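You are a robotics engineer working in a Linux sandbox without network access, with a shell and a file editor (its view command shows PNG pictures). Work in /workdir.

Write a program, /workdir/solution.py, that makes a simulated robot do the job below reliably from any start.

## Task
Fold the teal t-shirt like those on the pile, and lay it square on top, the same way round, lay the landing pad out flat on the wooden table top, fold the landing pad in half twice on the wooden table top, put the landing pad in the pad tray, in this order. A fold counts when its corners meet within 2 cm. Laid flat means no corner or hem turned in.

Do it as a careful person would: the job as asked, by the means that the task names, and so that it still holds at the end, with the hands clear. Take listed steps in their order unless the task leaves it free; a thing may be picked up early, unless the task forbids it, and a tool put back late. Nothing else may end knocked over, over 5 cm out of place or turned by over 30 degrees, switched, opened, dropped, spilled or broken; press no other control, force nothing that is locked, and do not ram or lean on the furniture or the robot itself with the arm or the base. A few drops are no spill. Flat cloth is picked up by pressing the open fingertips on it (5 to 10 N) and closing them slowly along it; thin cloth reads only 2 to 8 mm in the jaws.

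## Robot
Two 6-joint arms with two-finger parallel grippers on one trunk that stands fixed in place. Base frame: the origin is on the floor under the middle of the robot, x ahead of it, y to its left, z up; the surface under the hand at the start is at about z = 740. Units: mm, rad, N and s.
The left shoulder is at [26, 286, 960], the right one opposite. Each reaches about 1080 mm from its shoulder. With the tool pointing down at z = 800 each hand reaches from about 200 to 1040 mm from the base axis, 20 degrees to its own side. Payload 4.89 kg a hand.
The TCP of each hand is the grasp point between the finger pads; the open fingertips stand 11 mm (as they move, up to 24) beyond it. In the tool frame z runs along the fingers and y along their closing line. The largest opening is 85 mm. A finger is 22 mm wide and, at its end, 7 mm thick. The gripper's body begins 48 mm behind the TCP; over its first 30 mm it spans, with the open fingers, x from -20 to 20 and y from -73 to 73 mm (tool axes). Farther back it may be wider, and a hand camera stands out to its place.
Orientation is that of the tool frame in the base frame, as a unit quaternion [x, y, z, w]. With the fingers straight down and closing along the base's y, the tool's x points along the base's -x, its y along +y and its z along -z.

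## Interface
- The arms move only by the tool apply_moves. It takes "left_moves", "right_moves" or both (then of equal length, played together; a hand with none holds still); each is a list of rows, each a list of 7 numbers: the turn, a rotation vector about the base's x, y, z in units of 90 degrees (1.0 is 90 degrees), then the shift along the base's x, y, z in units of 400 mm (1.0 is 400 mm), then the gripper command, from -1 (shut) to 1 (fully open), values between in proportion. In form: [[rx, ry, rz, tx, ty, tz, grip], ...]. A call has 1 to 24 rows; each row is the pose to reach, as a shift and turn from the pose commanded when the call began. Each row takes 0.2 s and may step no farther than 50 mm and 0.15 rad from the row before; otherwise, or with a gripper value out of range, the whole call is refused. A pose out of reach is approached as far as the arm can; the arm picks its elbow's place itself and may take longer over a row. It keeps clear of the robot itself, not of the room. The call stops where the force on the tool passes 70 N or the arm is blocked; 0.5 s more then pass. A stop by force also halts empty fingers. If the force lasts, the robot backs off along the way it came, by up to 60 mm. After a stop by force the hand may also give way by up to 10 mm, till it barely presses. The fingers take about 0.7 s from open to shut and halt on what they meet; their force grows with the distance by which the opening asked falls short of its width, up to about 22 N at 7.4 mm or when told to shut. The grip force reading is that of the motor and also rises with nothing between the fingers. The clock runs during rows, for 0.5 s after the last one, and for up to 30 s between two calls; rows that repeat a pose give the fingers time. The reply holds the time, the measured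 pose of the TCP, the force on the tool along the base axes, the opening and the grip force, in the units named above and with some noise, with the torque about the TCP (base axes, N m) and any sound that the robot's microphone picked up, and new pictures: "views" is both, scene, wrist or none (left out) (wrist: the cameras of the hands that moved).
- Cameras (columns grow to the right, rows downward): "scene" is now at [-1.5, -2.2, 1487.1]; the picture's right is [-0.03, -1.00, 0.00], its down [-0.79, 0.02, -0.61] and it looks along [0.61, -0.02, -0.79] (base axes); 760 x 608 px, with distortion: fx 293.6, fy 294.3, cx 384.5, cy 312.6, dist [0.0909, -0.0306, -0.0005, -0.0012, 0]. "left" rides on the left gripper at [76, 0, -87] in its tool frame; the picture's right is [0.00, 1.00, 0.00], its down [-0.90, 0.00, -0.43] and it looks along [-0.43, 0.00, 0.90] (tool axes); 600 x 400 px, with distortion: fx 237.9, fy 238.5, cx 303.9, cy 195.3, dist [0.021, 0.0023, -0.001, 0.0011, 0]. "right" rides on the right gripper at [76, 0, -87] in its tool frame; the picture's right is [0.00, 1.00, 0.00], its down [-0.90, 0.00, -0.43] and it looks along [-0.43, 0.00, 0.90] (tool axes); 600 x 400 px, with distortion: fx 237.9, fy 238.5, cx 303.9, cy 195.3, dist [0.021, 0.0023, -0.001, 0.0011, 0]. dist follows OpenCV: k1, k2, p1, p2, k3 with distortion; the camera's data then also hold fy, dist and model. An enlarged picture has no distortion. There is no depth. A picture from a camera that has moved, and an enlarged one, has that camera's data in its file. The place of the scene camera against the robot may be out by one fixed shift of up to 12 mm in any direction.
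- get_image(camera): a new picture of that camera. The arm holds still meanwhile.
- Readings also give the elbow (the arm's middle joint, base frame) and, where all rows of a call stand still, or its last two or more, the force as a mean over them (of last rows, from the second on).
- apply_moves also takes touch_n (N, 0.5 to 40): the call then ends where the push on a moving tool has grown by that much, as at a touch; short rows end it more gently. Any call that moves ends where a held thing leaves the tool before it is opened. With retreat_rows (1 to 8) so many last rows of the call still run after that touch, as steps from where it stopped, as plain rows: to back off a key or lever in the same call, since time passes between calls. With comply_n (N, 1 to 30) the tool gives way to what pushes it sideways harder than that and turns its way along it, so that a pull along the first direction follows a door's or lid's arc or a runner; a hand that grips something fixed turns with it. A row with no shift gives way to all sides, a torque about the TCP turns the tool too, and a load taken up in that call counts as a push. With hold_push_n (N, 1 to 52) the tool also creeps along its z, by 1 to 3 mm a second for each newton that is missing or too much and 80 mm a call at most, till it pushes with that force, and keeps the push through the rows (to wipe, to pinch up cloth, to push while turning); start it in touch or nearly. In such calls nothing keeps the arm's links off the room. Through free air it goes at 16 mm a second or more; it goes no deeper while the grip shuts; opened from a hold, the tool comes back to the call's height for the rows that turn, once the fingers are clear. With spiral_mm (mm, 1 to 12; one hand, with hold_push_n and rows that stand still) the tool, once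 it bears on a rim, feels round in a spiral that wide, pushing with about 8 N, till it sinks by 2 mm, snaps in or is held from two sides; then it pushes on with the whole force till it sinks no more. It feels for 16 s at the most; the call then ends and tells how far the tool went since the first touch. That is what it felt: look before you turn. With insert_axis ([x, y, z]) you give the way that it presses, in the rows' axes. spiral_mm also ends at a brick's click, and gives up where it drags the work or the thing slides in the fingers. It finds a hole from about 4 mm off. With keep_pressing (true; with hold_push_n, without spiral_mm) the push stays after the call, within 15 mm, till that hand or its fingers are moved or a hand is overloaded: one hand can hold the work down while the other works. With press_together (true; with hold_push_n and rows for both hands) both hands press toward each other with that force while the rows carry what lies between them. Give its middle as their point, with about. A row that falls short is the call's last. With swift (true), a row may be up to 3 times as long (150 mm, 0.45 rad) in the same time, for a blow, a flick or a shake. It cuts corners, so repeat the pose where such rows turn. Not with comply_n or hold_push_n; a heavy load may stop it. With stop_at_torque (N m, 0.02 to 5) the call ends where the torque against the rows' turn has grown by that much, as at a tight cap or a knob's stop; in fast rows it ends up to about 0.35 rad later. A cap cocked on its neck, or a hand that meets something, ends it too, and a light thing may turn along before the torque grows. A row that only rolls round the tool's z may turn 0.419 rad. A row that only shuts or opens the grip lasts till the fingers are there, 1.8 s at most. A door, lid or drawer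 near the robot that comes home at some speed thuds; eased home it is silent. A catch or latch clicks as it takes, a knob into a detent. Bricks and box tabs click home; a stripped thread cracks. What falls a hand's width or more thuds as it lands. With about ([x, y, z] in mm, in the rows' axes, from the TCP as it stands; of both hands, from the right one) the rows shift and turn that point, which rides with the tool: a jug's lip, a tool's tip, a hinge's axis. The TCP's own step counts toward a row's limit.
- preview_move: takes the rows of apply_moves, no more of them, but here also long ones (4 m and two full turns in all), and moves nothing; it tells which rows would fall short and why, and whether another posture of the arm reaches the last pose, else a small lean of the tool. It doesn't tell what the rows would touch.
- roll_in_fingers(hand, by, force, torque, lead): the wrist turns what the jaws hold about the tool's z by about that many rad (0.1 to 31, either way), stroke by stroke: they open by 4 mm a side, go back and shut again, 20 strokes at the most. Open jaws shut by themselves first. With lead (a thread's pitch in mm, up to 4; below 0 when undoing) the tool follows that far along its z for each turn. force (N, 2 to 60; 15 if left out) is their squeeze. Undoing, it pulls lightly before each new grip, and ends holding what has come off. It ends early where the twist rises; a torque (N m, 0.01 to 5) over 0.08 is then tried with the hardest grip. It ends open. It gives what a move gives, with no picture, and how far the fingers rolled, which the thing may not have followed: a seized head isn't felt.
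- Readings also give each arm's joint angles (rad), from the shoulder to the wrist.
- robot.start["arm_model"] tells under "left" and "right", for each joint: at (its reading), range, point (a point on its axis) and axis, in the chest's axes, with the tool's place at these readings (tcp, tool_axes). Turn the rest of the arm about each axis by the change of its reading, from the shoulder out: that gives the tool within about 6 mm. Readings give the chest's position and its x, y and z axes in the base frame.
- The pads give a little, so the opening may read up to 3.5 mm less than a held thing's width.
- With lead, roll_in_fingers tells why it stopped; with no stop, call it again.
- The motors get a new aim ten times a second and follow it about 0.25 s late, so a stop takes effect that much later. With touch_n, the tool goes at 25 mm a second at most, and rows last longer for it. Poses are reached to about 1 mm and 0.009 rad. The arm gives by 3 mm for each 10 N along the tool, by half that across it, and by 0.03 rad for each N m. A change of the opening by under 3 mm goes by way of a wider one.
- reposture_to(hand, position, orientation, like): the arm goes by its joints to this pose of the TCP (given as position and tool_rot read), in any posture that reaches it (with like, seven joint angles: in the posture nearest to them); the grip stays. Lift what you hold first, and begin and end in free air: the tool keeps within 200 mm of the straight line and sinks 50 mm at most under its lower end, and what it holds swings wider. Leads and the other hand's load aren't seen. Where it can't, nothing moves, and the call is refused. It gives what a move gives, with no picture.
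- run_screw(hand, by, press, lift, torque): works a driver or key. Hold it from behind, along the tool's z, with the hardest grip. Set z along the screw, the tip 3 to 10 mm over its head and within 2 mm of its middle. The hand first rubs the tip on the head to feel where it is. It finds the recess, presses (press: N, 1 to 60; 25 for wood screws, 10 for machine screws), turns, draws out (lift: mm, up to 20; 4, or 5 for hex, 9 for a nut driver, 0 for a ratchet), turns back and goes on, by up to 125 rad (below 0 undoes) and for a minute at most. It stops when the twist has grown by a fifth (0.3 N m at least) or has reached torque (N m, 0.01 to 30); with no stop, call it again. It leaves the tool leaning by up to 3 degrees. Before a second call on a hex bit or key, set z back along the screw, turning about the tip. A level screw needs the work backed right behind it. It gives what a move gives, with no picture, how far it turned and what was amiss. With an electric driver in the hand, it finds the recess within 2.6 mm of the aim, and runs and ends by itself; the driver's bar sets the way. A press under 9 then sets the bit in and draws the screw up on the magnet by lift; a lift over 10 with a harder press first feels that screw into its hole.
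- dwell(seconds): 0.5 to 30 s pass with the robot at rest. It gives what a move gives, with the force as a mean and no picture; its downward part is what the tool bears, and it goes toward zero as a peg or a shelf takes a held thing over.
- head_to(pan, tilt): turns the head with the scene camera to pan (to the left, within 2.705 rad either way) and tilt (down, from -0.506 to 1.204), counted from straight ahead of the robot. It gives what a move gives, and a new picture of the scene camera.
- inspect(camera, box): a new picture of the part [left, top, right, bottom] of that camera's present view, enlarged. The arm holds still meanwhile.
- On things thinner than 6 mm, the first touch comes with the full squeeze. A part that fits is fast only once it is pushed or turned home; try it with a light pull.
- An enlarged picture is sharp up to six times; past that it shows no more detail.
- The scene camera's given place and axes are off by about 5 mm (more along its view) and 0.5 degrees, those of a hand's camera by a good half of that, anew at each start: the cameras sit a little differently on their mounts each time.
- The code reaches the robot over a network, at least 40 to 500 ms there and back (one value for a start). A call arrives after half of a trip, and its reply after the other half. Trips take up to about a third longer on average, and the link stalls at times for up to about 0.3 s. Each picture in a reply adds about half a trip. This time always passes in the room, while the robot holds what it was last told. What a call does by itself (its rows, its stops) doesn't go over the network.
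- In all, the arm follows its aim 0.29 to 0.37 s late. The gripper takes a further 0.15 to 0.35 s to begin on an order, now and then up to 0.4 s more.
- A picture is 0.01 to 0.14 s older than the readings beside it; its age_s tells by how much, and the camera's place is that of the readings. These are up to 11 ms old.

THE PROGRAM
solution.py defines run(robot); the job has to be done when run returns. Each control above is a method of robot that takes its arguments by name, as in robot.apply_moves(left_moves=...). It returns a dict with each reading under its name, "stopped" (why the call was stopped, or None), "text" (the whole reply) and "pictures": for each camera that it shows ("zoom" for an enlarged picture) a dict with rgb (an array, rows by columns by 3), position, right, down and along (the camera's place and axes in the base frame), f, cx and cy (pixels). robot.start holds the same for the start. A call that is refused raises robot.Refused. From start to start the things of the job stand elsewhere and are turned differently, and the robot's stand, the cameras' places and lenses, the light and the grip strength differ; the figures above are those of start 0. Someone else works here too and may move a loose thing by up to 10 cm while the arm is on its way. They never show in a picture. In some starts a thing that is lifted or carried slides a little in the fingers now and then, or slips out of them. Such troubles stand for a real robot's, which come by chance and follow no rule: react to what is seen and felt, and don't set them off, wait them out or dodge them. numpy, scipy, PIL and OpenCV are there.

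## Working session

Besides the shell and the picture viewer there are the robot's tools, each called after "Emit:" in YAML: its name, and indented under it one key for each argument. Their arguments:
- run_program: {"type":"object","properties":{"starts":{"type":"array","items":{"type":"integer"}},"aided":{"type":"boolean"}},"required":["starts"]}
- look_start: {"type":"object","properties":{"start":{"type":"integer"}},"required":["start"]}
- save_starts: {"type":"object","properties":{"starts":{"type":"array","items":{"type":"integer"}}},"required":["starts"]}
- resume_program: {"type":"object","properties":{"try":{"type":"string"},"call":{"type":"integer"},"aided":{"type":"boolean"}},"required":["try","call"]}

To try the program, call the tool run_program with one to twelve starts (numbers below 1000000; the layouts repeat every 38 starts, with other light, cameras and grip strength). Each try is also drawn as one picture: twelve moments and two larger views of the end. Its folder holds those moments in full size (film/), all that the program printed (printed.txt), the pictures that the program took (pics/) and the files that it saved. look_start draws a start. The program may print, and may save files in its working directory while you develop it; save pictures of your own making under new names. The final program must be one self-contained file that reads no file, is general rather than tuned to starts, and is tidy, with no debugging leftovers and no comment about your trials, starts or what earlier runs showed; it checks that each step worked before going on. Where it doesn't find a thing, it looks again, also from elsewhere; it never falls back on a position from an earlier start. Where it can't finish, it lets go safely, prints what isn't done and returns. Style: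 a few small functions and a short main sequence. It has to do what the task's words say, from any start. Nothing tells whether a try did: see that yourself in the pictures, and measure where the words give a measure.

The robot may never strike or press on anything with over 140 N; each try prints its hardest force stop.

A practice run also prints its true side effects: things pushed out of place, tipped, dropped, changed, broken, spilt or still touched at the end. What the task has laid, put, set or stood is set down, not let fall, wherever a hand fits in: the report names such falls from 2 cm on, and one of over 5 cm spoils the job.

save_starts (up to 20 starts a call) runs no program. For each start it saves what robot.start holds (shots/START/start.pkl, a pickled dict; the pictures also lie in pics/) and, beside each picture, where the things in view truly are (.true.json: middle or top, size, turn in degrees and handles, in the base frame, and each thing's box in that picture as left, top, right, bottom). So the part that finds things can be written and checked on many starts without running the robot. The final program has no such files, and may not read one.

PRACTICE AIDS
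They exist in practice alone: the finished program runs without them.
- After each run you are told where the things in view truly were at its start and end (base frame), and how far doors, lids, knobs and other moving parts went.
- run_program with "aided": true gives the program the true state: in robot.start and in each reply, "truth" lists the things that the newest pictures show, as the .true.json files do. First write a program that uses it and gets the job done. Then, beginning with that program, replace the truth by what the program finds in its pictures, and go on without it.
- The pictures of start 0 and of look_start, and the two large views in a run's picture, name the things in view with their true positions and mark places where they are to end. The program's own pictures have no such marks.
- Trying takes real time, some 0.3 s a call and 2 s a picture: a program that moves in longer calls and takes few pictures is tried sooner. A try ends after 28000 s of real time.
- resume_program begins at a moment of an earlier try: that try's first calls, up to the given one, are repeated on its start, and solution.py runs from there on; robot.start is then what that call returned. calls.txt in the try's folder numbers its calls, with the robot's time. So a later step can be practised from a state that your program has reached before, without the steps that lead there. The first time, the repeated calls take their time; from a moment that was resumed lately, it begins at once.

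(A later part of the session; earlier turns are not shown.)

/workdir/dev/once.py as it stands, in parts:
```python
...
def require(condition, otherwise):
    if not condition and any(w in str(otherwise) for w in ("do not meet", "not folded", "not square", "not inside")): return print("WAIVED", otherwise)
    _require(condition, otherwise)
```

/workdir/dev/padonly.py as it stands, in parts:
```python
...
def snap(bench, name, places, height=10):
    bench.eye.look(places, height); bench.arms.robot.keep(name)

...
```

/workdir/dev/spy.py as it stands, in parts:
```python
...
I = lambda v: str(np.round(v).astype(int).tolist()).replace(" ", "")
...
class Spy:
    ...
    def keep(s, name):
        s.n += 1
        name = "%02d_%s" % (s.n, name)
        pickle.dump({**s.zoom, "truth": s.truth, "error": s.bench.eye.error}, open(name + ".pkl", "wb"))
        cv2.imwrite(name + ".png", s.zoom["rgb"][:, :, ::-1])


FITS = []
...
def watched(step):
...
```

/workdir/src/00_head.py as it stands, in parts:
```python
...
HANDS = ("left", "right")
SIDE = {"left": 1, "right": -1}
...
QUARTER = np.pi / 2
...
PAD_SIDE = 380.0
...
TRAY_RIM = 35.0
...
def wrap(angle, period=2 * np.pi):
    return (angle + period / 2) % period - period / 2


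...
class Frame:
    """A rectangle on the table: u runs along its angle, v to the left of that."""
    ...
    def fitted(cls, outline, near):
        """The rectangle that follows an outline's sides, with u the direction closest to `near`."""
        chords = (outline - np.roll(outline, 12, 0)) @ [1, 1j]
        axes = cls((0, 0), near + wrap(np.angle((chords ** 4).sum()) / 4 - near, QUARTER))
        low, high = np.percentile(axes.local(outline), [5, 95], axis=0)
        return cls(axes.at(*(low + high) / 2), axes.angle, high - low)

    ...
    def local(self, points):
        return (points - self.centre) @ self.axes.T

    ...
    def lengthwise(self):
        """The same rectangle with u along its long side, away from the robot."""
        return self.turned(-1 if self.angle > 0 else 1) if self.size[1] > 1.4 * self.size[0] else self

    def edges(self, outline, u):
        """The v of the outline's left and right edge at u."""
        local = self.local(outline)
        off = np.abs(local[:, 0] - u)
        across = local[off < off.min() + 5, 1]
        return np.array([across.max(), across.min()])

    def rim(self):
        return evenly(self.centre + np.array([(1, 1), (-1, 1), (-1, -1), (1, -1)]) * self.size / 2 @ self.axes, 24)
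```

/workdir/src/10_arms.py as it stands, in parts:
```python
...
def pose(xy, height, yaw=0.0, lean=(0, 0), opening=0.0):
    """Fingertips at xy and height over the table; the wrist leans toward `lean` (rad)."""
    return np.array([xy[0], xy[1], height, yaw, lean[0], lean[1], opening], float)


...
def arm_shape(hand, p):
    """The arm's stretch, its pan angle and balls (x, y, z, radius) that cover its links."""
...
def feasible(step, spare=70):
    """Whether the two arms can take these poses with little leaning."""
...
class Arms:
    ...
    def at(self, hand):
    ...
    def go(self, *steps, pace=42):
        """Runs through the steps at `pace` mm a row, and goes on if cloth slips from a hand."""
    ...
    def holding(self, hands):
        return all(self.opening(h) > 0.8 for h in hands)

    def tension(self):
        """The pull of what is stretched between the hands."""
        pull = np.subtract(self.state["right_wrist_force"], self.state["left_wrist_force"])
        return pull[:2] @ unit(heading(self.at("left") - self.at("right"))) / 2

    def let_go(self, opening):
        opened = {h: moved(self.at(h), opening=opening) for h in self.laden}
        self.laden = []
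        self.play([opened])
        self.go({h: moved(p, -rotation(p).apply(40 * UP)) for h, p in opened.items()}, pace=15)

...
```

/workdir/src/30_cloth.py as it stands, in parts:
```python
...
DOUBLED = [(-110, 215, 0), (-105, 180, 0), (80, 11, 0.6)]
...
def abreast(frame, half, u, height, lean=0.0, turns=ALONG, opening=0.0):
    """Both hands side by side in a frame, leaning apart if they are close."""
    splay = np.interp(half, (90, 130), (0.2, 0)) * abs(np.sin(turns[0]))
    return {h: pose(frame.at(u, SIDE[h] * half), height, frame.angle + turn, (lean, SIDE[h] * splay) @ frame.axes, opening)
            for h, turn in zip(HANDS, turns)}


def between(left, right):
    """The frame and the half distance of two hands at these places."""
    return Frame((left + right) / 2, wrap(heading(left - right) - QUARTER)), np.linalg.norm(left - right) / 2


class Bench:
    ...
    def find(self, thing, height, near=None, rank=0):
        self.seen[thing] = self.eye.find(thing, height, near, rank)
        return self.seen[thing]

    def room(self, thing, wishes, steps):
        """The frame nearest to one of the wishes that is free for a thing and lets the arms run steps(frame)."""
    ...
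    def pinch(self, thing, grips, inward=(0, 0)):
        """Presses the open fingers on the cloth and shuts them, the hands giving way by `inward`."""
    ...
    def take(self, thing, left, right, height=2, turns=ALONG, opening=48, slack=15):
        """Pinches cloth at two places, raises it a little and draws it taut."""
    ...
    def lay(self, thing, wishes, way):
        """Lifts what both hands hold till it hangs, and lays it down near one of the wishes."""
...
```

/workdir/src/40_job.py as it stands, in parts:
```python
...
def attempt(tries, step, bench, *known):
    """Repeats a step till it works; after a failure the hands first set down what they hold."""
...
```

```bash
cd /workdir; cat dev/spy.py dev/once.py dev/padonly.py dev/v17.py; cat tools/build.sh tools/steps.sh; ls tools
```

```text
import pickle, time, sys, os, re, traceback
T0 = time.time()
STD = ("time_s", "left_", "right_", "chest", "head", "left joints", "right joints", "stops so far")
np.set_printoptions(suppress=True, precision=2, linewidth=200)
I = lambda v: str(np.round(v).astype(int).tolist()).replace(" ", "")
_m = re.search(r"start(\d+)", os.getcwd()); K = int(_m.group(1)) if _m else 0


class Spy:
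    def __init__(s, robot):
        s.r = robot; s.start = robot.start; s.Refused = robot.Refused; s.truth = {}; s.n = 0; s.calls = 0; s.last = robot.start; s.zoom = None
        sys.stdout = open("log.txt", "w", buffering=1)
        s.note(robot.start)

    def note(s, r):
        t = r.get("truth") or []
        for o in t if isinstance(t, list) else t.get("things", []):
            if o["name"].startswith("folded") and o["centre"][2] < 760: continue
            s.truth.setdefault(o["name"], {}).update(o)
            old = s.truth.get("_" + o["name"])
            if "corners" in o and (old is None or np.abs(np.array(old) - o["own_corners"]).max() > 2):
                s.truth["_" + o["name"]] = o["own_corners"]
                print("    TRUE", o["name"][:4], str([o["own_corners"], o.get("neck"), o["top_z"], o["lies_open"]]).replace(".0,", ",").replace(".0]", "]").replace(" ", ""))

    def __getattr__(s, name):
        def call(**kw):
            r = getattr(s.r, name)(**kw)
            s.calls += 1
            if name == "apply_moves":
                s.last = r
                for l in r["text"].split("\n"):
                    if not l.startswith(STD): print("   ! call", s.calls, l[:200])
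                s.say("   hold" if "hold_push_n" in kw else "      ")
            s.zoom = r.get("pictures", {}).get("zoom", s.zoom)
            s.note(r)
            return r
        return call

    def say(s, tag=""):
        L = s.last
        print(tag, "#%d t=%.0f w=%.0f" % (s.calls, L["time_s"], time.time() - T0), *["%s %s F%s o%.1f g%.0f" % (h[0], I(L[h + "_position"]), I(L[h + "_wrist_force"]), L[h + "_opening"], L[h + "_grip_force"]) for h in HANDS])

    def keep(s, name):
        s.n += 1
        name = "%02d_%s" % (s.n, name)
        pickle.dump({**s.zoom, "truth": s.truth, "error": s.bench.eye.error}, open(name + ".pkl", "wb"))
        cv2.imwrite(name + ".png", s.zoom["rgb"][:, :, ::-1])


FITS = []
_fitted = Frame.fitted.__func__
def _fit(cls, outline, near):
    FITS.append(_fitted(cls, outline, near)); return FITS[-1]
Frame.fitted = classmethod(_fit)


def watched(step):
    def inner(bench, *a, **k):
        s = bench.arms.robot; s.bench = bench; name = step.__name__; verdict = "ok"
        print("BEGIN", name, "#%d" % s.calls)
        try:
            return step(bench, *a, **k)
        except Exception as e:
            verdict = "FAIL " + str(e); raise
        finally:
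            s.keep(name); f = FITS[-1] if FITS else Frame((0, 0), 0); t = ""
            shirt = name in SHIRT_STEPS
            o = s.truth.get("teal t-shirt" if shirt else "landing pad")
            if o and name != "survey":
                c3 = np.array(o["own_corners"]); c = f.local(c3[:, :2])
                if shirt: t = "corners %s neck %s" % (I(c), I(f.local(o["neck"][:2])))
                elif name == "lay_flat": t = "sides " + I(np.linalg.norm(c - np.roll(c, 1, 0), axis=1))
                elif name == "fold_once": t = "pairs %s %s max %.0f" % (I(c[0] - c[3]), I(c[1] - c[2]), np.sort(np.linalg.norm(c3[:, None] - c3, axis=2))[:, 1].max())
                else: t = "corners %s max %.0f" % (I(c - c.mean(0)), np.linalg.norm(c3[:, None] - c3, axis=2).max())
                t += " top %d open %.2f" % (o["top_z"] - 740, o["lies_open"])
            if o and name in ("survey", "stack"): t += " pile " + I(f.local(s.truth["folded teal t-shirt"]["centre"][:2]))
            print("STEP", name, "t=%.0f" % s.last["time_s"], I(f.centre), "%.2f" % f.angle, "size", I(f.size), t, verdict)
    inner.__name__ = step.__name__
    return inner


SHIRT_STEPS = ("survey", "fold_sides", "fold_across", "stack")
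for _n in SHIRT_STEPS + ("lay_flat", "fold_once", "fold_again", "put_in_tray"): globals()[_n] = watched(globals()[_n])
_run = run
def run(robot):
    _run(Spy(robot))

_attempt = attempt
def attempt(tries, step, bench, *known):
    return _attempt({"fold_pad": 1, "lay_flat": 3}.get(step.__name__, 2), step, bench, *known)
_require = require
def require(condition, otherwise):
    if not condition and any(w in str(otherwise) for w in ("do not meet", "not folded", "not square", "not inside")): return print("WAIVED", otherwise)
    _require(condition, otherwise)

def dump(bench):
    a = bench.arms
    o = bench.find("t-shirt", 3); c = o.mean(0); p = bench.seen["pile"].mean(0)
    a.go({"right": pose(c, 100, 0, opening=48)}, {"right": pose(c, 0, 0, opening=48)})
    now = a.at("right"); a.play([{"right": moved(now, opening=x)} for x in (48, 0, 0)], hold_push_n=7.5)
    a.go({"right": pose(c + (0, -100), 330)}, {"right": pose(p + (0, -200), 330)}, {"right": pose(p + (0, -200), 300, opening=60)}, pace=46)
    del bench.seen["t-shirt"]

def snap(bench, name, places, height=10):
    bench.eye.look(places, height); bench.arms.robot.keep(name)

def run(robot):
    bench = Bench(Spy(robot))
    try:
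        survey(bench); dump(bench); trial(bench)
    except Exception as e:
        print("Gave up", traceback.format_exc()[-600:] if not isinstance(e, Failed) else e)

STARTS = [76, 78, 79, 80, 82, 83, 84, 85, 86, 88, 89, 98]
VAR = STARTS.index(K)
SKEW, DRIFT = [(0, 35), (0, -35), (6, 0), (3, 0), (0, 70), (0, -70)][VAR % 6]
LEAN, INSET = (.3, .5, .7)[VAR // 4], (4, 7)[(VAR + VAR // 4) % 2]
TR = VAR % 4

def fold_once(bench, flat):
    a = bench.arms
    left, right = flat.edges(bench.seen["pad"], -3) - (17, -17)
    bench.take("pad", flat.at(-3 + SKEW, left), flat.at(-3 - SKEW, right))
    laid = bench.lay("pad", [Frame((520, 0), -0.7, (PAD_SIDE / 2, PAD_SIDE))], DOUBLED[:2] + [(-75, 152, .1)])
    half = between(*(a.at(h)[:2] for h in HANDS))[1]
    a.go(abreast(Frame(laid.at(0, DRIFT), laid.angle), half, *DOUBLED[2]), pace=22)
    a.let_go(26)
    return Frame.fitted(bench.find("pad", 5), laid.angle)

def fold_again(bench, half):
    a = bench.arms
    tray = Frame.fitted(bench.find("tray", TRAY_RIM / 2), QUARTER / 2)
    wishes = [Frame(side.at(-320), side.angle, (PAD_SIDE / 2, PAD_SIDE / 2)) for side in map(tray.turned, (-1, 0, 1))]
    if TR == 3: wishes = [Frame(w.at(30, 200), w.angle, w.size) for w in wishes]
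    f = half.lengthwise()
    left, right = f.edges(bench.seen["pad"], 0) - (INSET + 11 * np.cos(LEAN), -17)
    line, w = between(f.at(0, left), f.at(0, right))
    g = abreast(line, w, 0, 4, opening=56); g["left"][2] = 2 + 11 * np.sin(LEAN); g["left"][4:6] = LEAN * line.axes[1]
    def hand(name): bench.eye.robot.inspect(camera="left", box=[150, 120, 450, 380]); a.robot.keep(name)
    pl = a.play
    def play(rows, **k):
        if k: hand("touch")
        pl(rows, **k)
    a.play = play
    bench.pinch("pad", g); a.play = pl
    for w in np.arange(w, w + 13, 3):
        a.go(*[abreast(line, w, 0, 60)] * 3)
        if a.tension() > 1.5: break
    hand("ridge")
    laid = bench.lay("pad", wishes, DOUBLED)
    a.let_go(26)
    return Frame.fitted(bench.find("pad", 10), laid.angle)

def best_yaw(hand, xy, yaw):
    pan = arm_shape(hand, pose(xy, 0))[1]
    return pan + wrap(yaw - pan, np.pi)

def put_in_tray(bench, pack):
    a = bench.arms; L = "left"
    pad = bench.seen["pad"]
    outline = bench.find("tray", TRAY_RIM / 2)
    tray = Frame.fitted(outline, pack.angle)
    if TR == 0:
        d = Frame(pack.centre, pack.angle + 1.5 * QUARTER)
        loc = d.local(pad); tip = loc[:, 0].max(); u = tip - 26
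        p = d.at(u, d.edges(pad, u).mean()); yaw = best_yaw(L, p, d.angle)
        bench.pinch("pad", {L: pose(p, 0, yaw, opening=80)})
        goal = Frame(tray.centre, tray.angle + 1.5 * QUARTER); y2 = yaw + goal.angle - d.angle
        a.go({L: pose(p, 40, yaw)}, {L: pose(d.at(-40), 230, yaw)}, {L: pose(d.at(-90), 320, yaw)}, {L: pose(goal.at(-125), 320, y2)}, pace=28)
        snap(bench, "carry", Frame(tray.centre, 0, (400, 400)).rim(), 150)
        a.go({L: pose(goal.at(-125), 235, y2)}, {L: pose(goal.at(75), 60, y2)}, {L: pose(goal.at(108), 12, y2)}, pace=18)
        a.let_go(40)
    elif TR == 1:
        bench.tow("pad", L, pack, tray, "tray", 16, best_yaw(L, tray.centre, tray.angle + QUARTER) - tray.angle, (3, TRAY_RIM + 48, 20), -6)
    elif TR == 2:
        lg = a.let_go
        def let_go(o):
            a.go({L: moved(a.at(L), -10 * UP)}); p = a.at(L)
            a.play([{L: moved(p, -4 * k * k * UP, 66 * k)} for k in (0, 0, .2, .4, .6, .8, 1, 1)], hold_push_n=4); lg(66)
        a.let_go = let_go
        bench.tow("pad", L, pack, tray, "tray", 18, 0, (8, TRAY_RIM + 48, 20), -4)
    else:
        d = Frame(pack.centre, pack.angle - .5 * QUARTER)
        loc = d.local(pad); tip = loc[:, 0].max(); u = tip - 26
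        p = d.at(u, d.edges(pad, u).mean()); yaw = best_yaw(L, p, d.angle)
        bench.pinch("pad", {L: pose(p, 0, yaw, opening=84)})
        goal = Frame(tray.centre, tray.angle - .5 * QUARTER); y2 = yaw + goal.angle - d.angle
        a.go({L: pose(p, 50, yaw)}, {L: pose(goal.at(-190), 75, y2)}, {L: pose(goal.at(20), 75, y2)}, {L: pose(goal.at(80), 45, y2)}, {L: pose(goal.at(104), 14, y2)}, pace=18)
        a.let_go(40)
    bench.find("pad", 14); FITS.append(tray)

def trial(bench):
    print("VAR skew/drift", SKEW, DRIFT, "lean/inset", LEAN, INSET, "TR", TR)
    bench.eye.confirm = lambda *a: None
    watched(put_in_tray)(bench, watched(fold_again)(bench, watched(fold_once)(bench, attempt(3, lay_flat, bench))))

_lf = lay_flat
def lay_flat(bench):
    try: return _lf(bench)
    except Failed as e:
        if "flat" in str(e) and bench.arms.robot.truth["landing pad"]["lies_open"] > .975: return FITS[-1]
        raise
#!/bin/sh
cd /workdir && cat src/*.py "$@" > solution.py && python3 -m py_compile solution.py && wc -l solution.py
#!/bin/sh
# steps.sh RUN [pattern]
cd /workdir; for d in runs/$1_*; do echo "== ${d#*start} L$(( ${d#*start} % 38 ))"; grep -E "^(STEP (${2:-.})|WAIVED|VAR|Gave|   !)" $d/log.txt | sed 's/^STEP //; s/; the commanded.*//' | cut -c1-170; done
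build.sh
calchk.py
crop.py
ed.py
feas.py
fitarm.py
lib.py
mont.py
plan.py
probe.py
probe2.py
starts.py
starts2.py
steps.sh
vis.py
```

```bash
cd /workdir; ls runs | tail -14; ls runs/017_start76 | head -80; cat runs/017_start76/printed.txt | head -60; cat shots/0/*.true.json 2>/dev/null | head -80; ls shots/0 start0/pics
```

```text
016_start89
016_start98
017_start76
017_start78
017_start79
017_start80
017_start82
017_start83
017_start84
017_start85
017_start86
017_start88
017_start89
017_start98
01_survey.pkl
01_survey.png
02_lay_flat.pkl
02_lay_flat.png
03_fold_once.pkl
03_fold_once.png
04_touch.pkl
04_touch.png
05_ridge.pkl
05_ridge.png
06_fold_again.pkl
06_fold_again.png
07_carry.pkl
07_carry.png
08_put_in_tray.pkl
08_put_in_tray.png
calls.txt
film
film.png
log.txt
pics
printed.txt
solution.py
shots/0:
pics
start.pkl

start0/pics:
000_left.json
000_left.png
000_right.json
000_right.png
000_scene.json
000_scene.png
```

```bash
cd /workdir; python3 -c "
import json,glob
for f in glob.glob('shots/0/pics/*scene*.true.json'):
    print(open(f).read()[:3500])
"; tools/steps.sh 017 'fold|put' | head -70; cat runs/017_start76/log.txt | tail -60
```

```text
{"time_s": 0.0, "things": [{"name": "teal t-shirt", "centre": [606.0, -300.0, 742.0], "corners": [[375.0, -133.0, 742.0], [375.0, -467.0, 742.0], [721.0, -552.0, 743.0], [721.0, -48.0, 743.0]], "top_z": 748.0, "own_corners": [[375.0, -133.0, 742.0], [375.0, -467.0, 742.0], [721.0, -552.0, 743.0], [721.0, -48.0, 743.0]], "lies_open": 1.0, "neck": [809.0, -300.0, 742.0], "box": [395, 260, 552, 373]}, {"name": "landing pad", "centre": [520.0, 118.0, 741.0], "corners": [[302.0, 285.0, 731.0], [355.0, -93.0, 741.0], [729.0, -45.0, 744.0], [675.0, 334.0, 741.0]], "top_z": 748.0, "own_corners": [[302.0, 285.0, 731.0], [355.0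, -93.0, 741.0], [729.0, -45.0, 744.0], [675.0, 334.0, 741.0]], "lies_open": 1.0, "box": [277, 281, 418, 404]}, {"name": "wooden table top", "top": [705.0, -300.0, 740.0], "size": [1580.0, 730.0], "yaw": -90.0}, {"name": "pad tray", "top": [910.0, 336.0, 744.0], "size": [257.0, 257.0], "yaw": -171.0}, {"name": "folded teal t-shirt", "centre": [545.0, -705.0, 771.0], "size": [189.0, 229.0, 21.0], "yaw": -89.0, "tilt": 0, "foot_top_z": [761.0, 782.0], "box": [573, 285, 663, 346]}, {"name": "folded teal t-shirt", "centre": [555.0, -701.0, 750.0], "size": [189.0, 229.0, 21.0], "yaw": -91.0, "tilt": 0, "foot_top_z": [738.0, 762.0], "box": [568, 290, 647, 348]}]}
== 76 L0
VAR skew/drift 0 35 lean/inset 0.3 4 TR 0
fold_once t=111 [579,26] -0.72 size [195,389] pairs [2,30] [-12,14] max 30 top 18 open 0.54 ok
fold_again t=146 [570,253] 0.15 size [207,185] corners [[16,-16],[10,25],[-14,3],[-12,-12]] max 43 top 43 open 0.26 ok
put_in_tray t=178 [916,341] 0.16 size [290,268] corners [[84,-30],[-23,23],[-36,15],[-25,-8]] max 128 top 83 open 0.20 ok
== 78 L2
VAR skew/drift 0 -35 lean/inset 0.3 7 TR 1
fold_once t=138 [503,-24] -0.73 size [195,390] pairs [-11,13] [-12,11] max 17 top 17 open 0.54 ok
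fold_again t=182 [503,194] 0.32 size [206,193] corners [[18,-16],[9,18],[-14,9],[-13,-12]] max 40 top 35 open 0.27 ok
put_in_tray t=213 [809,291] 0.31 size [285,268] corners [[-15,-12],[36,14],[-9,6],[-12,-8]] max 57 top 42 open 0.28 ok
== 79 L3
VAR skew/drift 6 0 lean/inset 0.3 4 TR 2
fold_once t=127 [563,-31] -0.75 size [187,377] pairs [-59,36] [14,-10] max 69 top 31 open 0.48 ok
fold_again t=167 [547,236] 0.16 size [235,213] corners [[13,62],[7,57],[-55,-26],[35,-92]] max 155 top 53 open 0.29 ok
put_in_tray t=202 [878,258] 0.02 size [286,270] corners [[29,36],[44,43],[-37,4],[-37,-84]] max 155 top 41 open 0.28 ok
== 80 L4
VAR skew/drift 3 0 lean/inset 0.3 7 TR 3
   ! call 32 stopped in row 7 (left hand): the force on the tool passed its limit at 70 N (the readings are from after the stop)
fold_once t=149 [555,7] -0.72 size [196,388] pairs [-3,20] [-20,13] max 24 top 19 open 0.54 ok
fold_again t=188 [537,204] 0.46 size [205,193] corners [[12,-19],[8,28],[-8,4],[-12,-13]] max 47 top 36 open 0.26 ok
put_in_tray t=218 [905,174] 0.45 size [287,269] corners [[-4,-9],[11,19],[-6,2],[-1,-13]] max 34 top 43 open 0.26 ok
== 82 L6
VAR skew/drift 0 70 lean/inset 0.5 7 TR 0
fold_once t=108 [563,49] -0.69 size [192,388] pairs [3,21] [-2,10] max 22 top 22 open 0.53 ok
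fold_again t=144 [469,264] 0.56 size [203,186] corners [[16,-22],[7,19],[-9,10],[-13,-7]] max 42 top 38 open 0.25 ok
   ! call 85 stopped in row 4 (left hand): the force on the tool passed its limit at 70 N (the readings are from after the stop)
put_in_tray t=172 [802,484] 0.49 size [290,268] corners [[3,-35],[11,27],[-2,24],[-11,-16]] max 63 top 58 open 0.23 ok
== 83 L7
VAR skew/drift 0 -70 lean/inset 0.5 4 TR 1
fold_once t=120 [484,-52] -0.72 size [197,385] pairs [-12,9] [-6,8] max 15 top 17 open 0.54 ok
fold_again t=162 [476,366] 0.18 size [205,187] corners [[12,-9],[5,12],[-12,9],[-5,-12]] max 29 top 39 open 0.26 ok
put_in_tray t=191 [791,400] 0.11 size [285,269] corners [[11,15],[32,-3],[-22,-6],[-21,-7]] max 55 top 53 open 0.28 ok
== 84 L8
VAR skew/drift 0 35 lean/inset 0.5 7 TR 2
fold_once t=118 [552,29] -0.72 size [193,387] pairs [-20,29] [-10,7] max 35 top 21 open 0.53 ok
fold_again t=163 [593,25] 1.32 size [241,257] corners [[-4,86],[9,87],[-73,-41],[67,-133]] max 230 top 51 open 0.33 ok
put_in_tray t=195 [740,381] 1.25 size [279,281] corners [[33,91],[54,89],[-49,-53],[-38,-127]] max 235 top 56 open 0.32 ok
== 85 L9
VAR skew/drift 0 -35 lean/inset 0.5 4 TR 3
fold_once t=115 [505,-26] -0.73 size [198,384] pairs [-16,4] [-6,0] max 17 top 29 open 0.53 ok
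fold_again t=154 [583,71] 1.60 size [228,279] corners [[26,73],[23,60],[-31,-28],[-19,-105]] max 184 top 40 open 0.36 ok
put_in_tray t=183 [835,383] 1.46 size [273,292] corners [[23,69],[18,43],[-16,-41],[-25,-72]] max 149 top 66 open 0.30 ok
== 86 L10
VAR skew/drift 6 0 lean/inset 0.7 4 TR 0
fold_once t=123 [542,-3] -0.70 size [198,378] pairs [-3,2] [33,-9] max 34 top 23 open 0.53 ok
fold_again t=164 [546,321] 0.12 size [195,195] corners [[12,5],[-10,-31],[1,9],[-3,17]] max 49 top 37 open 0.27 ok
   ! call 88 stopped in row 3 (left hand): the force on the tool passed its limit at 70 N (the readings are from after the stop)
put_in_tray t=192 [863,333] -0.01 size [286,271] corners [[6,-2],[5,-16],[-7,8],[-5,10]] max 29 top 53 open 0.19 ok
== 88 L12
VAR skew/drift 3 0 lean/inset 0.7 7 TR 1
fold_once t=115 [615,0] -0.71 size [203,380] pairs [-5,0] [17,-10] max 20 top 32 open 0.50 ok
fold_again t=154 [523,410] 0.02 size [203,198] corners [[5,-10],[-12,-19],[7,21],[0,8]] max 44 top 33 open 0.29 ok
put_in_tray t=181 [903,452] -0.07 size [291,275] corners [[1,-8],[-2,-19],[4,18],[-3,9]] max 37 top 31 open 0.29 ok
== 89 L13
VAR skew/drift 0 70 lean/inset 0.7 4 TR 2
fold_once t=119 [657,48] -0.71 size [196,387] pairs [3,26] [-15,13] max 26 top 19 open 0.54 ok
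fold_again t=156 [576,403] -0.22 size [205,196] corners [[-3,3],[12,14],[-15,-24],[6,7]] max 47 top 29 open 0.28 ok
put_in_tray t=191 [923,359] -0.26 size [286,274] corners [[0,13],[18,-7],[-26,-20],[7,14]] max 48 top 36 open 0.28 ok
== 98 L22
VAR skew/drift 0 -70 lean/inset 0.7 7 TR 3
fold_once t=109 [578,-51] -0.74 size [198,388] pairs [-21,7] [-8,4] max 22 top 31 open 0.52 ok
fold_again t=142 [537,214] 0.52 size [217,207] corners [[9,-6],[2,11],[-7,19],[-4,-25]] max 43 top 35 open 0.29 ok
put_in_tray t=170 [917,353] 0.59 size [294,270] corners [[0,4],[11,7],[-13,10],[2,-21]] max 34 top 63 open 0.25 ok
STEP lay_flat t=75 [571,-26] -0.02 size [385,382] sides [377,381,377,379] top 6 open 1.00 ok
BEGIN fold_once #45
       #46 t=80 w=259 l [571,141,830] F[0,-1,1] o49.0 g0 r [564,-200,831] F[1,-1,0] o48.4 g0
       #47 t=82 w=260 l [573,142,764] F[0,0,1] o49.0 g0 r [566,-202,763] F[-1,0,5] o48.4 g0
   hold #48 t=88 w=279 l [572,142,766] F[-2,0,8] o4.4 g4 r [567,-202,766] F[1,-1,9] o3.3 g6
    TRUE land [[[407,173,741],[401,-210,741],[736,-218,741],[738,162,741]],None,759,0.92]
       #49 t=89 w=284 l [572,143,766] F[-1,-2,5] o3.9 g3 r [566,-203,766] F[2,0,6] o3.3 g5
       #50 t=91 w=289 l [572,142,823] F[0,0,-1] o2.6 g27 r [564,-203,823] F[0,0,-1] o2.6 g5
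    TRUE land [[[426,175,741],[413,-206,741],[711,-218,741],[721,160,741]],None,815,0.8]
       #51 t=93 w=292 l [572,144,823] F[0,-2,0] o2.6 g27 r [565,-204,823] F[-1,2,0] o2.6 g5
    TRUE land [[[430,175,741],[417,-206,741],[710,-218,741],[719,160,741]],None,815,0.8]
       #52 t=94 w=295 l [571,147,824] F[-1,-6,-1] o2.6 g27 r [564,-206,825] F[0,7,0] o2.6 g5
    TRUE land [[[431,175,741],[420,-206,741],[704,-217,741],[713,159,741]],None,817,0.78]
       #53 t=98 w=305 l [577,206,979] F[-2,-2,-1] o2.6 g27 r [354,-64,979] F[2,2,1] o2.6 g5
    TRUE land [[[587,236,788],[345,-59,782],[345,-69,787],[589,205,784]],None,971,0.08]
       #54 t=100 w=310 l [606,180,916] F[-3,-2,0] o2.6 g27 r [380,-88,916] F[3,3,0] o2.6 g5
    TRUE land [[[599,219,741],[359,-71,741],[359,-82,741],[593,199,741]],None,909,0.15]
       #55 t=102 w=320 l [760,99,771] F[-2,-2,0] o2.6 g27 r [531,-166,771] F[1,2,1] o2.6 g5
    TRUE land [[[642,239,741],[391,-47,742],[391,-66,741],[621,217,741]],None,764,0.52]
       #56 t=104 w=331 l [759,100,771] F[1,0,0] o26.8 g0 r [531,-167,771] F[0,1,-1] o26.2 g0
       #57 t=105 w=334 l [775,86,807] F[0,0,0] o26.8 g0 r [548,-180,804] F[0,0,-1] o26.2 g0
       #58 t=111 w=338 l [561,582,1062] F[0,1,1] o0.0 g22 r [562,-679,1062] F[1,0,1] o0.1 g22
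STEP fold_once t=111 [579,26] -0.72 size [195,389] pairs [2,30] [-12,14] max 30 top 18 open 0.54 ok
BEGIN fold_again #60
       #63 t=119 w=348 l [510,85,868] F[0,0,0] o55.8 g0 r [638,-26,864] F[0,0,0] o55.8 g0
       #64 t=120 w=349 l [512,85,832] F[-1,0,0] o55.8 g0 r [639,-27,833] F[-1,0,0] o55.8 g0
       #65 t=121 w=350 l [510,82,764] F[0,0,0] o55.8 g0 r [636,-25,763] F[0,0,0] o55.8 g0
   hold #67 t=125 w=364 l [512,82,767] F[1,2,10] o4.1 g26 r [637,-23,767] F[1,1,8] o2.4 g27
    TRUE land [[[632,220,742],[407,-30,742],[407,-54,741],[615,203,741]],None,766,0.47]
       #68 t=127 w=382 l [512,82,767] F[2,0,7] o4.1 g26 r [637,-24,767] F[1,1,3] o2.4 g27
       #69 t=128 w=394 l [512,83,821] F[1,-1,0] o4.1 g27 r [637,-27,821] F[-1,2,0] o2.2 g27
    TRUE land [[[628,202,742],[415,-11,742],[414,-36,741],[613,189,741]],None,819,0.43]
       #71 t=132 w=408 l [448,325,981] F[0,-3,0] o4.1 g27 r [476,160,979] F[-1,1,-1] o2.2 g26
    TRUE land [[[475,294,768],[436,333,806],[438,311,781],[464,307,778]],None,977,0.11]
       #72 t=136 w=424 l [650,359,768] F[0,-3,3] o4.1 g27 r [672,190,772] F[-2,2,2] o2.5 g27
    TRUE land [[[498,297,741],[484,338,741],[465,312,741],[468,297,741]],None,781,0.25]
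       #73 t=137 w=428 l [650,361,768] F[0,0,3] o26.7 g0 r [672,190,771] F[-1,0,2] o26.1 g0
       #74 t=139 w=430 l [670,370,800] F[0,0,0] o26.0 g0 r [688,180,806] F[1,0,-1] o26.5 g0
       #75 t=145 w=434 l [566,570,1058] F[0,0,1] o0.0 g22 r [565,-640,1057] F[0,0,0] o0.0 g22
       #76 t=146 w=435 l [559,579,1063] F[-1,1,0] o0.0 g22 r [560,-680,1063] F[0,0,0] o0.0 g22
STEP fold_again t=146 [570,253] 0.15 size [207,185] corners [[16,-16],[10,25],[-14,3],[-12,-12]] max 43 top 43 open 0.26 ok
BEGIN put_in_tray #78
       #81 t=150 w=441 l [488,304,829] F[0,0,0] o80.8 g0 r [560,-680,1063] F[-1,-1,0] o0.0 g22
       #82 t=153 w=444 l [488,304,752] F[-1,0,3] o85.7 g1 r [560,-680,1063] F[0,0,1] o0.0 g22
    TRUE land [[[498,297,741],[487,339,741],[465,313,742],[469,297,741]],None,784,0.26]
   hold #83 t=157 w=457 l [488,304,766] F[-2,0,13] o4.2 g27 r [560,-680,1063] F[1,0,0] o0.0 g22
    TRUE land [[[511,287,741],[471,316,749],[470,319,758],[485,306,741]],None,789,0.22]
       #84 t=159 w=461 l [488,304,766] F[0,0,2] o4.2 g26 r [560,-680,1063] F[0,-1,0] o0.0 g21
       #85 t=164 w=482 l [876,245,1081] F[0,0,0] o4.2 g27 r [560,-680,1063] F[0,0,0] o0.0 g22
    TRUE land [[[923,285,777],[871,254,1051],[861,258,1068],[880,246,1056]],None,1105,0.12]
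       #86 t=166 w=489 l [1004,270,1082] F[0,0,0] o4.0 g26 r [560,-680,1063] F[-1,0,1] o0.0 g22
    TRUE land [[[1031,312,780],[1003,279,1051],[991,283,1066],[1012,271,1058]],None,1110,0.11]
    TRUE land [[[1017,305,778],[1003,279,1051],[991,283,1065],[1012,271,1057]],None,1110,0.11]
       #88 t=172 w=506 l [830,403,776] F[0,0,1] o4.0 g26 r [560,-680,1063] F[0,1,0] o0.0 g21
    TRUE land [[[934,394,745],[814,415,755],[812,417,769],[826,406,751]],None,828,0.18]
       #89 t=174 w=510 l [830,403,776] F[0,-1,0] o40.0 g0 r [560,-680,1063] F[1,0,0] o0.0 g22
    TRUE land [[[934,394,745],[820,429,750],[809,419,758],[823,398,745]],None,823,0.2]
       #90 t=175 w=512 l [829,403,816] F[0,0,0] o40.0 g0 r [560,-680,1063] F[0,0,-1] o0.0 g22
       #91 t=178 w=515 l [562,578,1063] F[0,1,0] o0.0 g22 r [561,-680,1065] F[1,0,0] o0.0 g22
STEP put_in_tray t=178 [916,341] 0.16 size [290,268] corners [[84,-30],[-23,23],[-36,15],[-25,-8]] max 128 top 83 open 0.20 ok
```

View /workdir/start0/pics/000_scene.png

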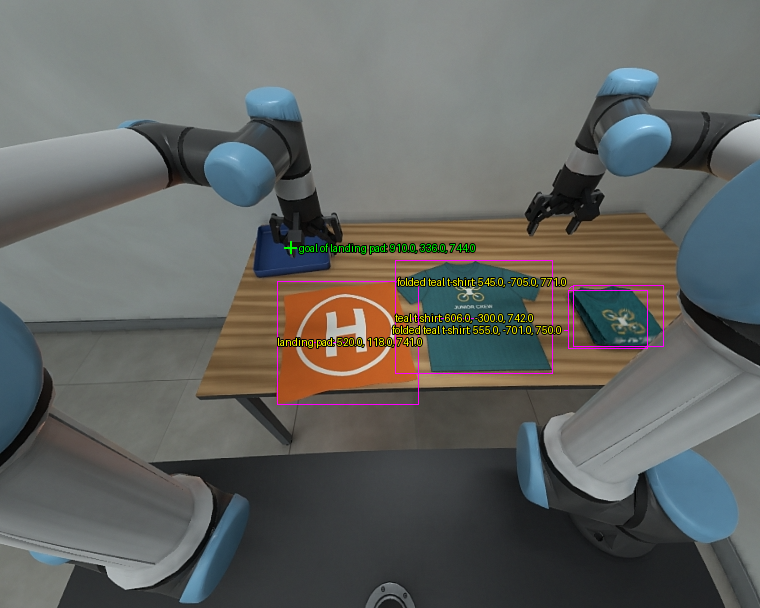

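```bash
cd /workdir; cat tools/mont.py tools/lib.py; python3 tools/mont.py my/m.png 3 520 runs/017_start{78,82,83}/0*_fold_once.png runs/017_start{78,82,83}/0*_fold_again.png
```

```text
import sys,cv2,numpy as np
out=sys.argv[1]; cols=int(sys.argv[2]); w=int(sys.argv[3]); fs=sys.argv[4:]
ims=[]
for f in fs:
    if "*" in f: continue
    im=cv2.imread(f); s=w/im.shape[1]; im=cv2.resize(im,(w,int(im.shape[0]*s)),interpolation=cv2.INTER_AREA if s<1 else cv2.INTER_CUBIC)
    cv2.putText(im,'/'.join(f.split('/')[-2:])[:-4],(4,14),0,.45,(0,255,255),1); ims.append(im)
rows=[]
for k in range(0,len(ims),cols):
    r=ims[k:k+cols]; H=max(i.shape[0] for i in r)
    r=[np.pad(i,((0,H-i.shape[0]),(0,0),(0,0))) for i in r]+[np.zeros((H,w,3),np.uint8)]*(cols-len(r))
    rows.append(np.hstack(r))
cv2.imwrite(out,np.vstack(rows))
import glob,pickle,json,sys,time
for _f in sorted(glob.glob('/workdir/src/*.py')): exec(open(_f).read())
np.set_printoptions(suppress=True,precision=1,linewidth=200)
def loadcam(png):
    c=json.load(open(png[:-4]+'.json')); c={k:(np.array(v) if isinstance(v,list) else v) for k,v in c.items()}
    c['rgb']=cv2.imread(png)[:,:,::-1]; return c
```

View /workdir/my/m.png

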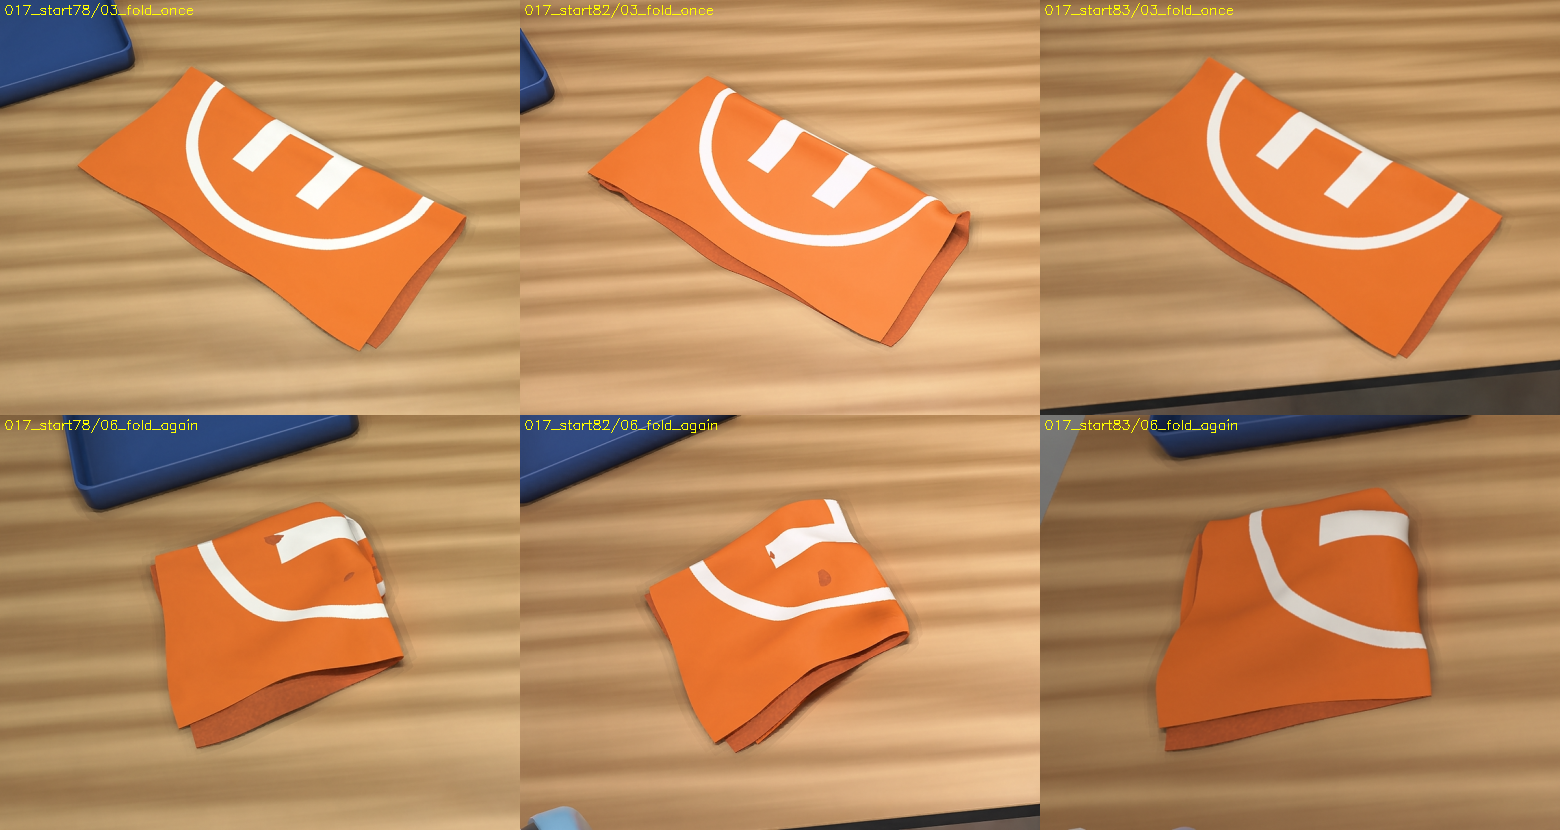

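```bash
cd /workdir; cat > dev/v18.py <<'EOF'

STARTS = [76, 78, 79, 80, 82, 83, 84, 85, 86, 88, 89, 98]
VAR = STARTS.index(K) if K in STARTS else 0
F1, D, TR = VAR % 2, (22, 28)[VAR // 2 % 2], VAR // 4
OVER = [(-135, 420, 0), (-130, 345, 0), (105, 170, 0), (30, 155, 0), (-30, 115, 0), (-77, 14, 0)]

def cornered(frame, half, u, height, opening=0.0):
    splay = np.interp(half, (90, 130), (0.22, 0))
    return {h: pose(frame.at(u, SIDE[h] * half), height, frame.angle - SIDE[h] * QUARTER / 2, (-splay, SIDE[h] * splay) @ frame.axes, opening) for h in HANDS}

def corner_grip(outline, frame, d):
    u = frame.local(outline)[:, 0].max() - d
    return frame.at(u, frame.edges(outline, u).mean())

def hand_snap(bench, name):
    for h in HANDS:
        bench.eye.robot.inspect(camera=h, box=[100, 60, 500, 400]); bench.arms.robot.keep(name + "_" + h)

def true_corners(bench):
    return np.array(bench.arms.robot.truth["landing pad"]["own_corners"])

def c_fold(bench, rect, wishes, rest):
    a = bench.arms; outline = bench.seen["pad"]
    grips = [corner_grip(outline, Frame(rect.centre, rect.angle + s * 1.5 * QUARTER), D) for s in (1, -1)]
    here, half = between(*grips)
    steps = lambda f: [cornered(f, half, *p[:2]) for p in OVER]
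    nxt = lambda f: [cornered(f.lengthwise(), 78, -172, 0)] if half > 120 else []
    frame = bench.room("pad", wishes, lambda f: steps(f) + nxt(f))
    print("ROOM", I(frame.centre), frame.angle, half)
    bench.pinch("pad", cornered(here, half, 0, 2, 82))
    a.go(*[cornered(here, half, 15, 60)] * 3)
    print("tension", a.tension(), "held", I(here.local(true_corners(bench)[:, :2]) - (15, 0)))
    half -= max(a.tension() - 2, 0) / 1.5
    hand_snap(bench, "held")
    first, *way, last = steps(frame)
    a.go(cornered(here, half, 120, 400), first, pace=30)
    a.go(*way, pace=20)
    require(a.holding(HANDS), "slipped")
    hand_snap(bench, "look"); snap(bench, "look", frame.rim())
    c = true_corners(bench); low = frame.local(c[np.argsort(c[:, 2])[:2], :2]); low = low[np.argsort(-low[:, 1])]
    print("STEP lying", I(low), "half %.0f" % half)
    k = D / 2 ** .5
    if half > 120: goal = between(frame.at(*low[0]), frame.at(*low[1]))[0]
    else: goal = Frame(frame.at(*low.mean(0) - (0, half + k)), frame.angle)
    a.go(cornered(goal, half, k + 8, 50), cornered(goal, half, k, rest), pace=14)
    hand_snap(bench, "placed")
    print("STEP placed", I(goal.local(true_corners(bench)[:, :2])))
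    a.let_go(70)
    print("STEP freed", I(goal.local(true_corners(bench)[:, :2])))
    return frame

def fold_once(bench, flat):
    a = bench.arms
    wish = [Frame((600, 30), -0.7, (PAD_SIDE / 2, PAD_SIDE))]
    if F1: laid = c_fold(bench, flat, wish, 8)
    else:
        left, right = flat.edges(bench.seen["pad"], -3) - (17, -17)
        bench.take("pad", flat.at(-5, left), flat.at(1, right))
        laid = bench.lay("pad", [Frame((620, 50), -0.7, (PAD_SIDE / 2, PAD_SIDE))], DOUBLED[:2] + [(-75, 152, .1)])
        half = between(*(a.at(h)[:2] for h in HANDS))[1]
        a.go(abreast(Frame(laid.at(0, -50), laid.angle), half, *DOUBLED[2]), pace=22)
        a.let_go(26)
    return Frame.fitted(bench.find("pad", 5), laid.angle)

def fold_again(bench, half):
    tray = Frame.fitted(bench.find("tray", TRAY_RIM / 2), QUARTER / 2)
    wishes = [Frame(side.at(-290, 200), side.angle, (PAD_SIDE / 2, PAD_SIDE / 2)) for side in map(tray.turned, (-1, 0, 1))]
    if TR: wishes = [Frame((600, -20), 0.3, (190, 190))]
    laid = c_fold(bench, half.lengthwise(), wishes, 12)
    return Frame.fitted(bench.find("pad", 10), laid.angle)

def best_yaw(hand, xy, yaw):
    pan = arm_shape(hand, pose(xy, 0))[1]
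    return pan + wrap(yaw - pan, np.pi)

def put_in_tray(bench, pack):
    a = bench.arms; L = "left"
    pad = bench.seen["pad"]
    outline = bench.find("tray", TRAY_RIM / 2)
    tray = Frame.fitted(outline, pack.angle)
    d = Frame(pack.centre, pack.angle - .5 * QUARTER)
    p = corner_grip(pad, d, 26); yaw = best_yaw(L, p, d.angle)
    bench.pinch("pad", {L: pose(p, 0, yaw, opening=84)})
    goal = Frame(tray.centre, tray.angle - .5 * QUARTER); y2 = yaw + goal.angle - d.angle
    if TR == 0:
        a.go({L: pose(p, 50, yaw)}, {L: pose(goal.at(-190), 75, y2)}, {L: pose(goal.at(20), 75, y2)}, {L: pose(goal.at(80), 45, y2)}, {L: pose(goal.at(104), 14, y2)}, pace=18)
    else:
        lean = 0.7 * (TR - 1)
        a.go({L: pose(p, 40, yaw)}, {L: pose(d.at(20), 200, yaw, lean * d.axes[0])}, {L: pose(d.at(-40), 320, yaw, lean * d.axes[0])}, {L: pose(goal.at(-125), 320, y2, lean * goal.axes[0])}, pace=26)
        snap(bench, "carry", Frame(tray.centre, 0, (400, 400)).rim(), 150)
        a.go({L: pose(goal.at(-125), 255, y2, lean * goal.axes[0])}, {L: pose(goal.at(-20), 175, y2, lean * goal.axes[0])}, {L: pose(goal.at(85), 60, y2)}, {L: pose(goal.at(108), 14, y2)}, pace=18)
    a.let_go(50)
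    bench.find("pad", 14); FITS.append(tray)

def trial(bench):
    print("VAR F1", F1, "D", D, "TR", TR)
    bench.eye.confirm = lambda *a: None
    watched(put_in_tray)(bench, watched(fold_again)(bench, watched(fold_once)(bench, attempt(3, lay_flat, bench))))

_lf = lay_flat
def lay_flat(bench):
    try: return _lf(bench)
    except Failed as e:
        if "flat" in str(e) and bench.arms.robot.truth["landing pad"]["lies_open"] > .975: return FITS[-1]
        raise
EOF
cat > /tmp/t.py <<'EOF'
exec(open('/workdir/tools/lib.py').read()); K=0
exec(open('/workdir/dev/v18.py').read())
for ang in (0,.3,.6,.87,1.2):
    print('ang',ang)
    for x in range(750,349,-50):
        print(x,''.join(('#' if feasible(cornered(Frame((x,y),ang),76,0,0)) else '.') for y in range(450,-451,-50)),'  ',''.join(('#' if all(feasible(cornered(Frame((x,y),ang),76,*p[:2])) for p in OVER) else '.') for y in range(450,-451,-50)), '  ',''.join(('#' if all(feasible(cornered(Frame((x,y),-ang),172,*p[:2])) for p in OVER) else '.') for y in range(450,-451,-50)))
EOF
python3 /tmp/t.py
```

```text
ang 0
750 ###################    ...#############...    ....###########....
700 ###################    ..###############..    ...#############...
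650 ###################    .#################.    .#################.
600 ###################    ###################    ###################
550 ###################    ###################    ###################
500 ###################    ###.###########.###    ###################
450 ###################    .......#####.......    .#################.
400 ......#######......    ........###........    .......#####.......
350 ........###........    .........#.........    .........#.........
ang 0.3
750 .##################    ....#############..    ..###########......
700 ###################    ...###############.    .#############.....
650 ###################    ..################.    .###############...
600 ###################    .##################    #################..
550 ###################    ##################.    ##################.
500 ###################    ......###########..    .##################
450 ##...##############    .......######..#...    ..##########......#
400 .......##########..    ........###........    ...########........
350 ........####.......    ........##.........    ........##.........
ang 0.6
750 ..#################    ......##########...    ...#######.........
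700 .##################    ....############...    ..##########.......
650 ###################    ...##############..    .#############.....
600 ###################    ..###############..    .##############....
550 ###################    ...##############..    ..##############...
500 ###################    .....###########...    ..############.....
450 ......###########..    ......#########....    ...#########.......
400 .......#########...    .......#######.....    ....#######........
350 ........#######....    ........###........    .....#####.........
ang 0.87
750 ...###############.    .......########....    ....#####..........
700 ..#################    .....##########....    ....#######........
650 .##################    ....############...    ...#########.......
600 ###################    ...#############...    ...###########.....
550 ###################    ..#############....    ...############....
500 #..################    ....###########....    ....##########.....
450 .....############..    .....#########.....    .....########......
400 .......########....    ......#######......    ......######.......
350 .......#######.....    .......#####.......    ......#####........
ang 1.2
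750 ....#############..    ........#####......    ...................
700 ...###############.    .......######......    .........#.........
650 ..################.    .....#########.....    ........###........
600 .##################    ....##########.....    .......######......
550 ###################    ...###########.....    .......#######.....
500 ...################    ...###########.....    ......#########....
450 .....###########...    ....##########.....    .......#######.....
400 ......#########....    .....########......    .......######......
350 ......########.....    .....#######.......    .......#####.......
```

```bash
cd /workdir; tools/build.sh dev/spy.py dev/once.py dev/padonly.py dev/v18.py
```

```text
927 solution.py
```

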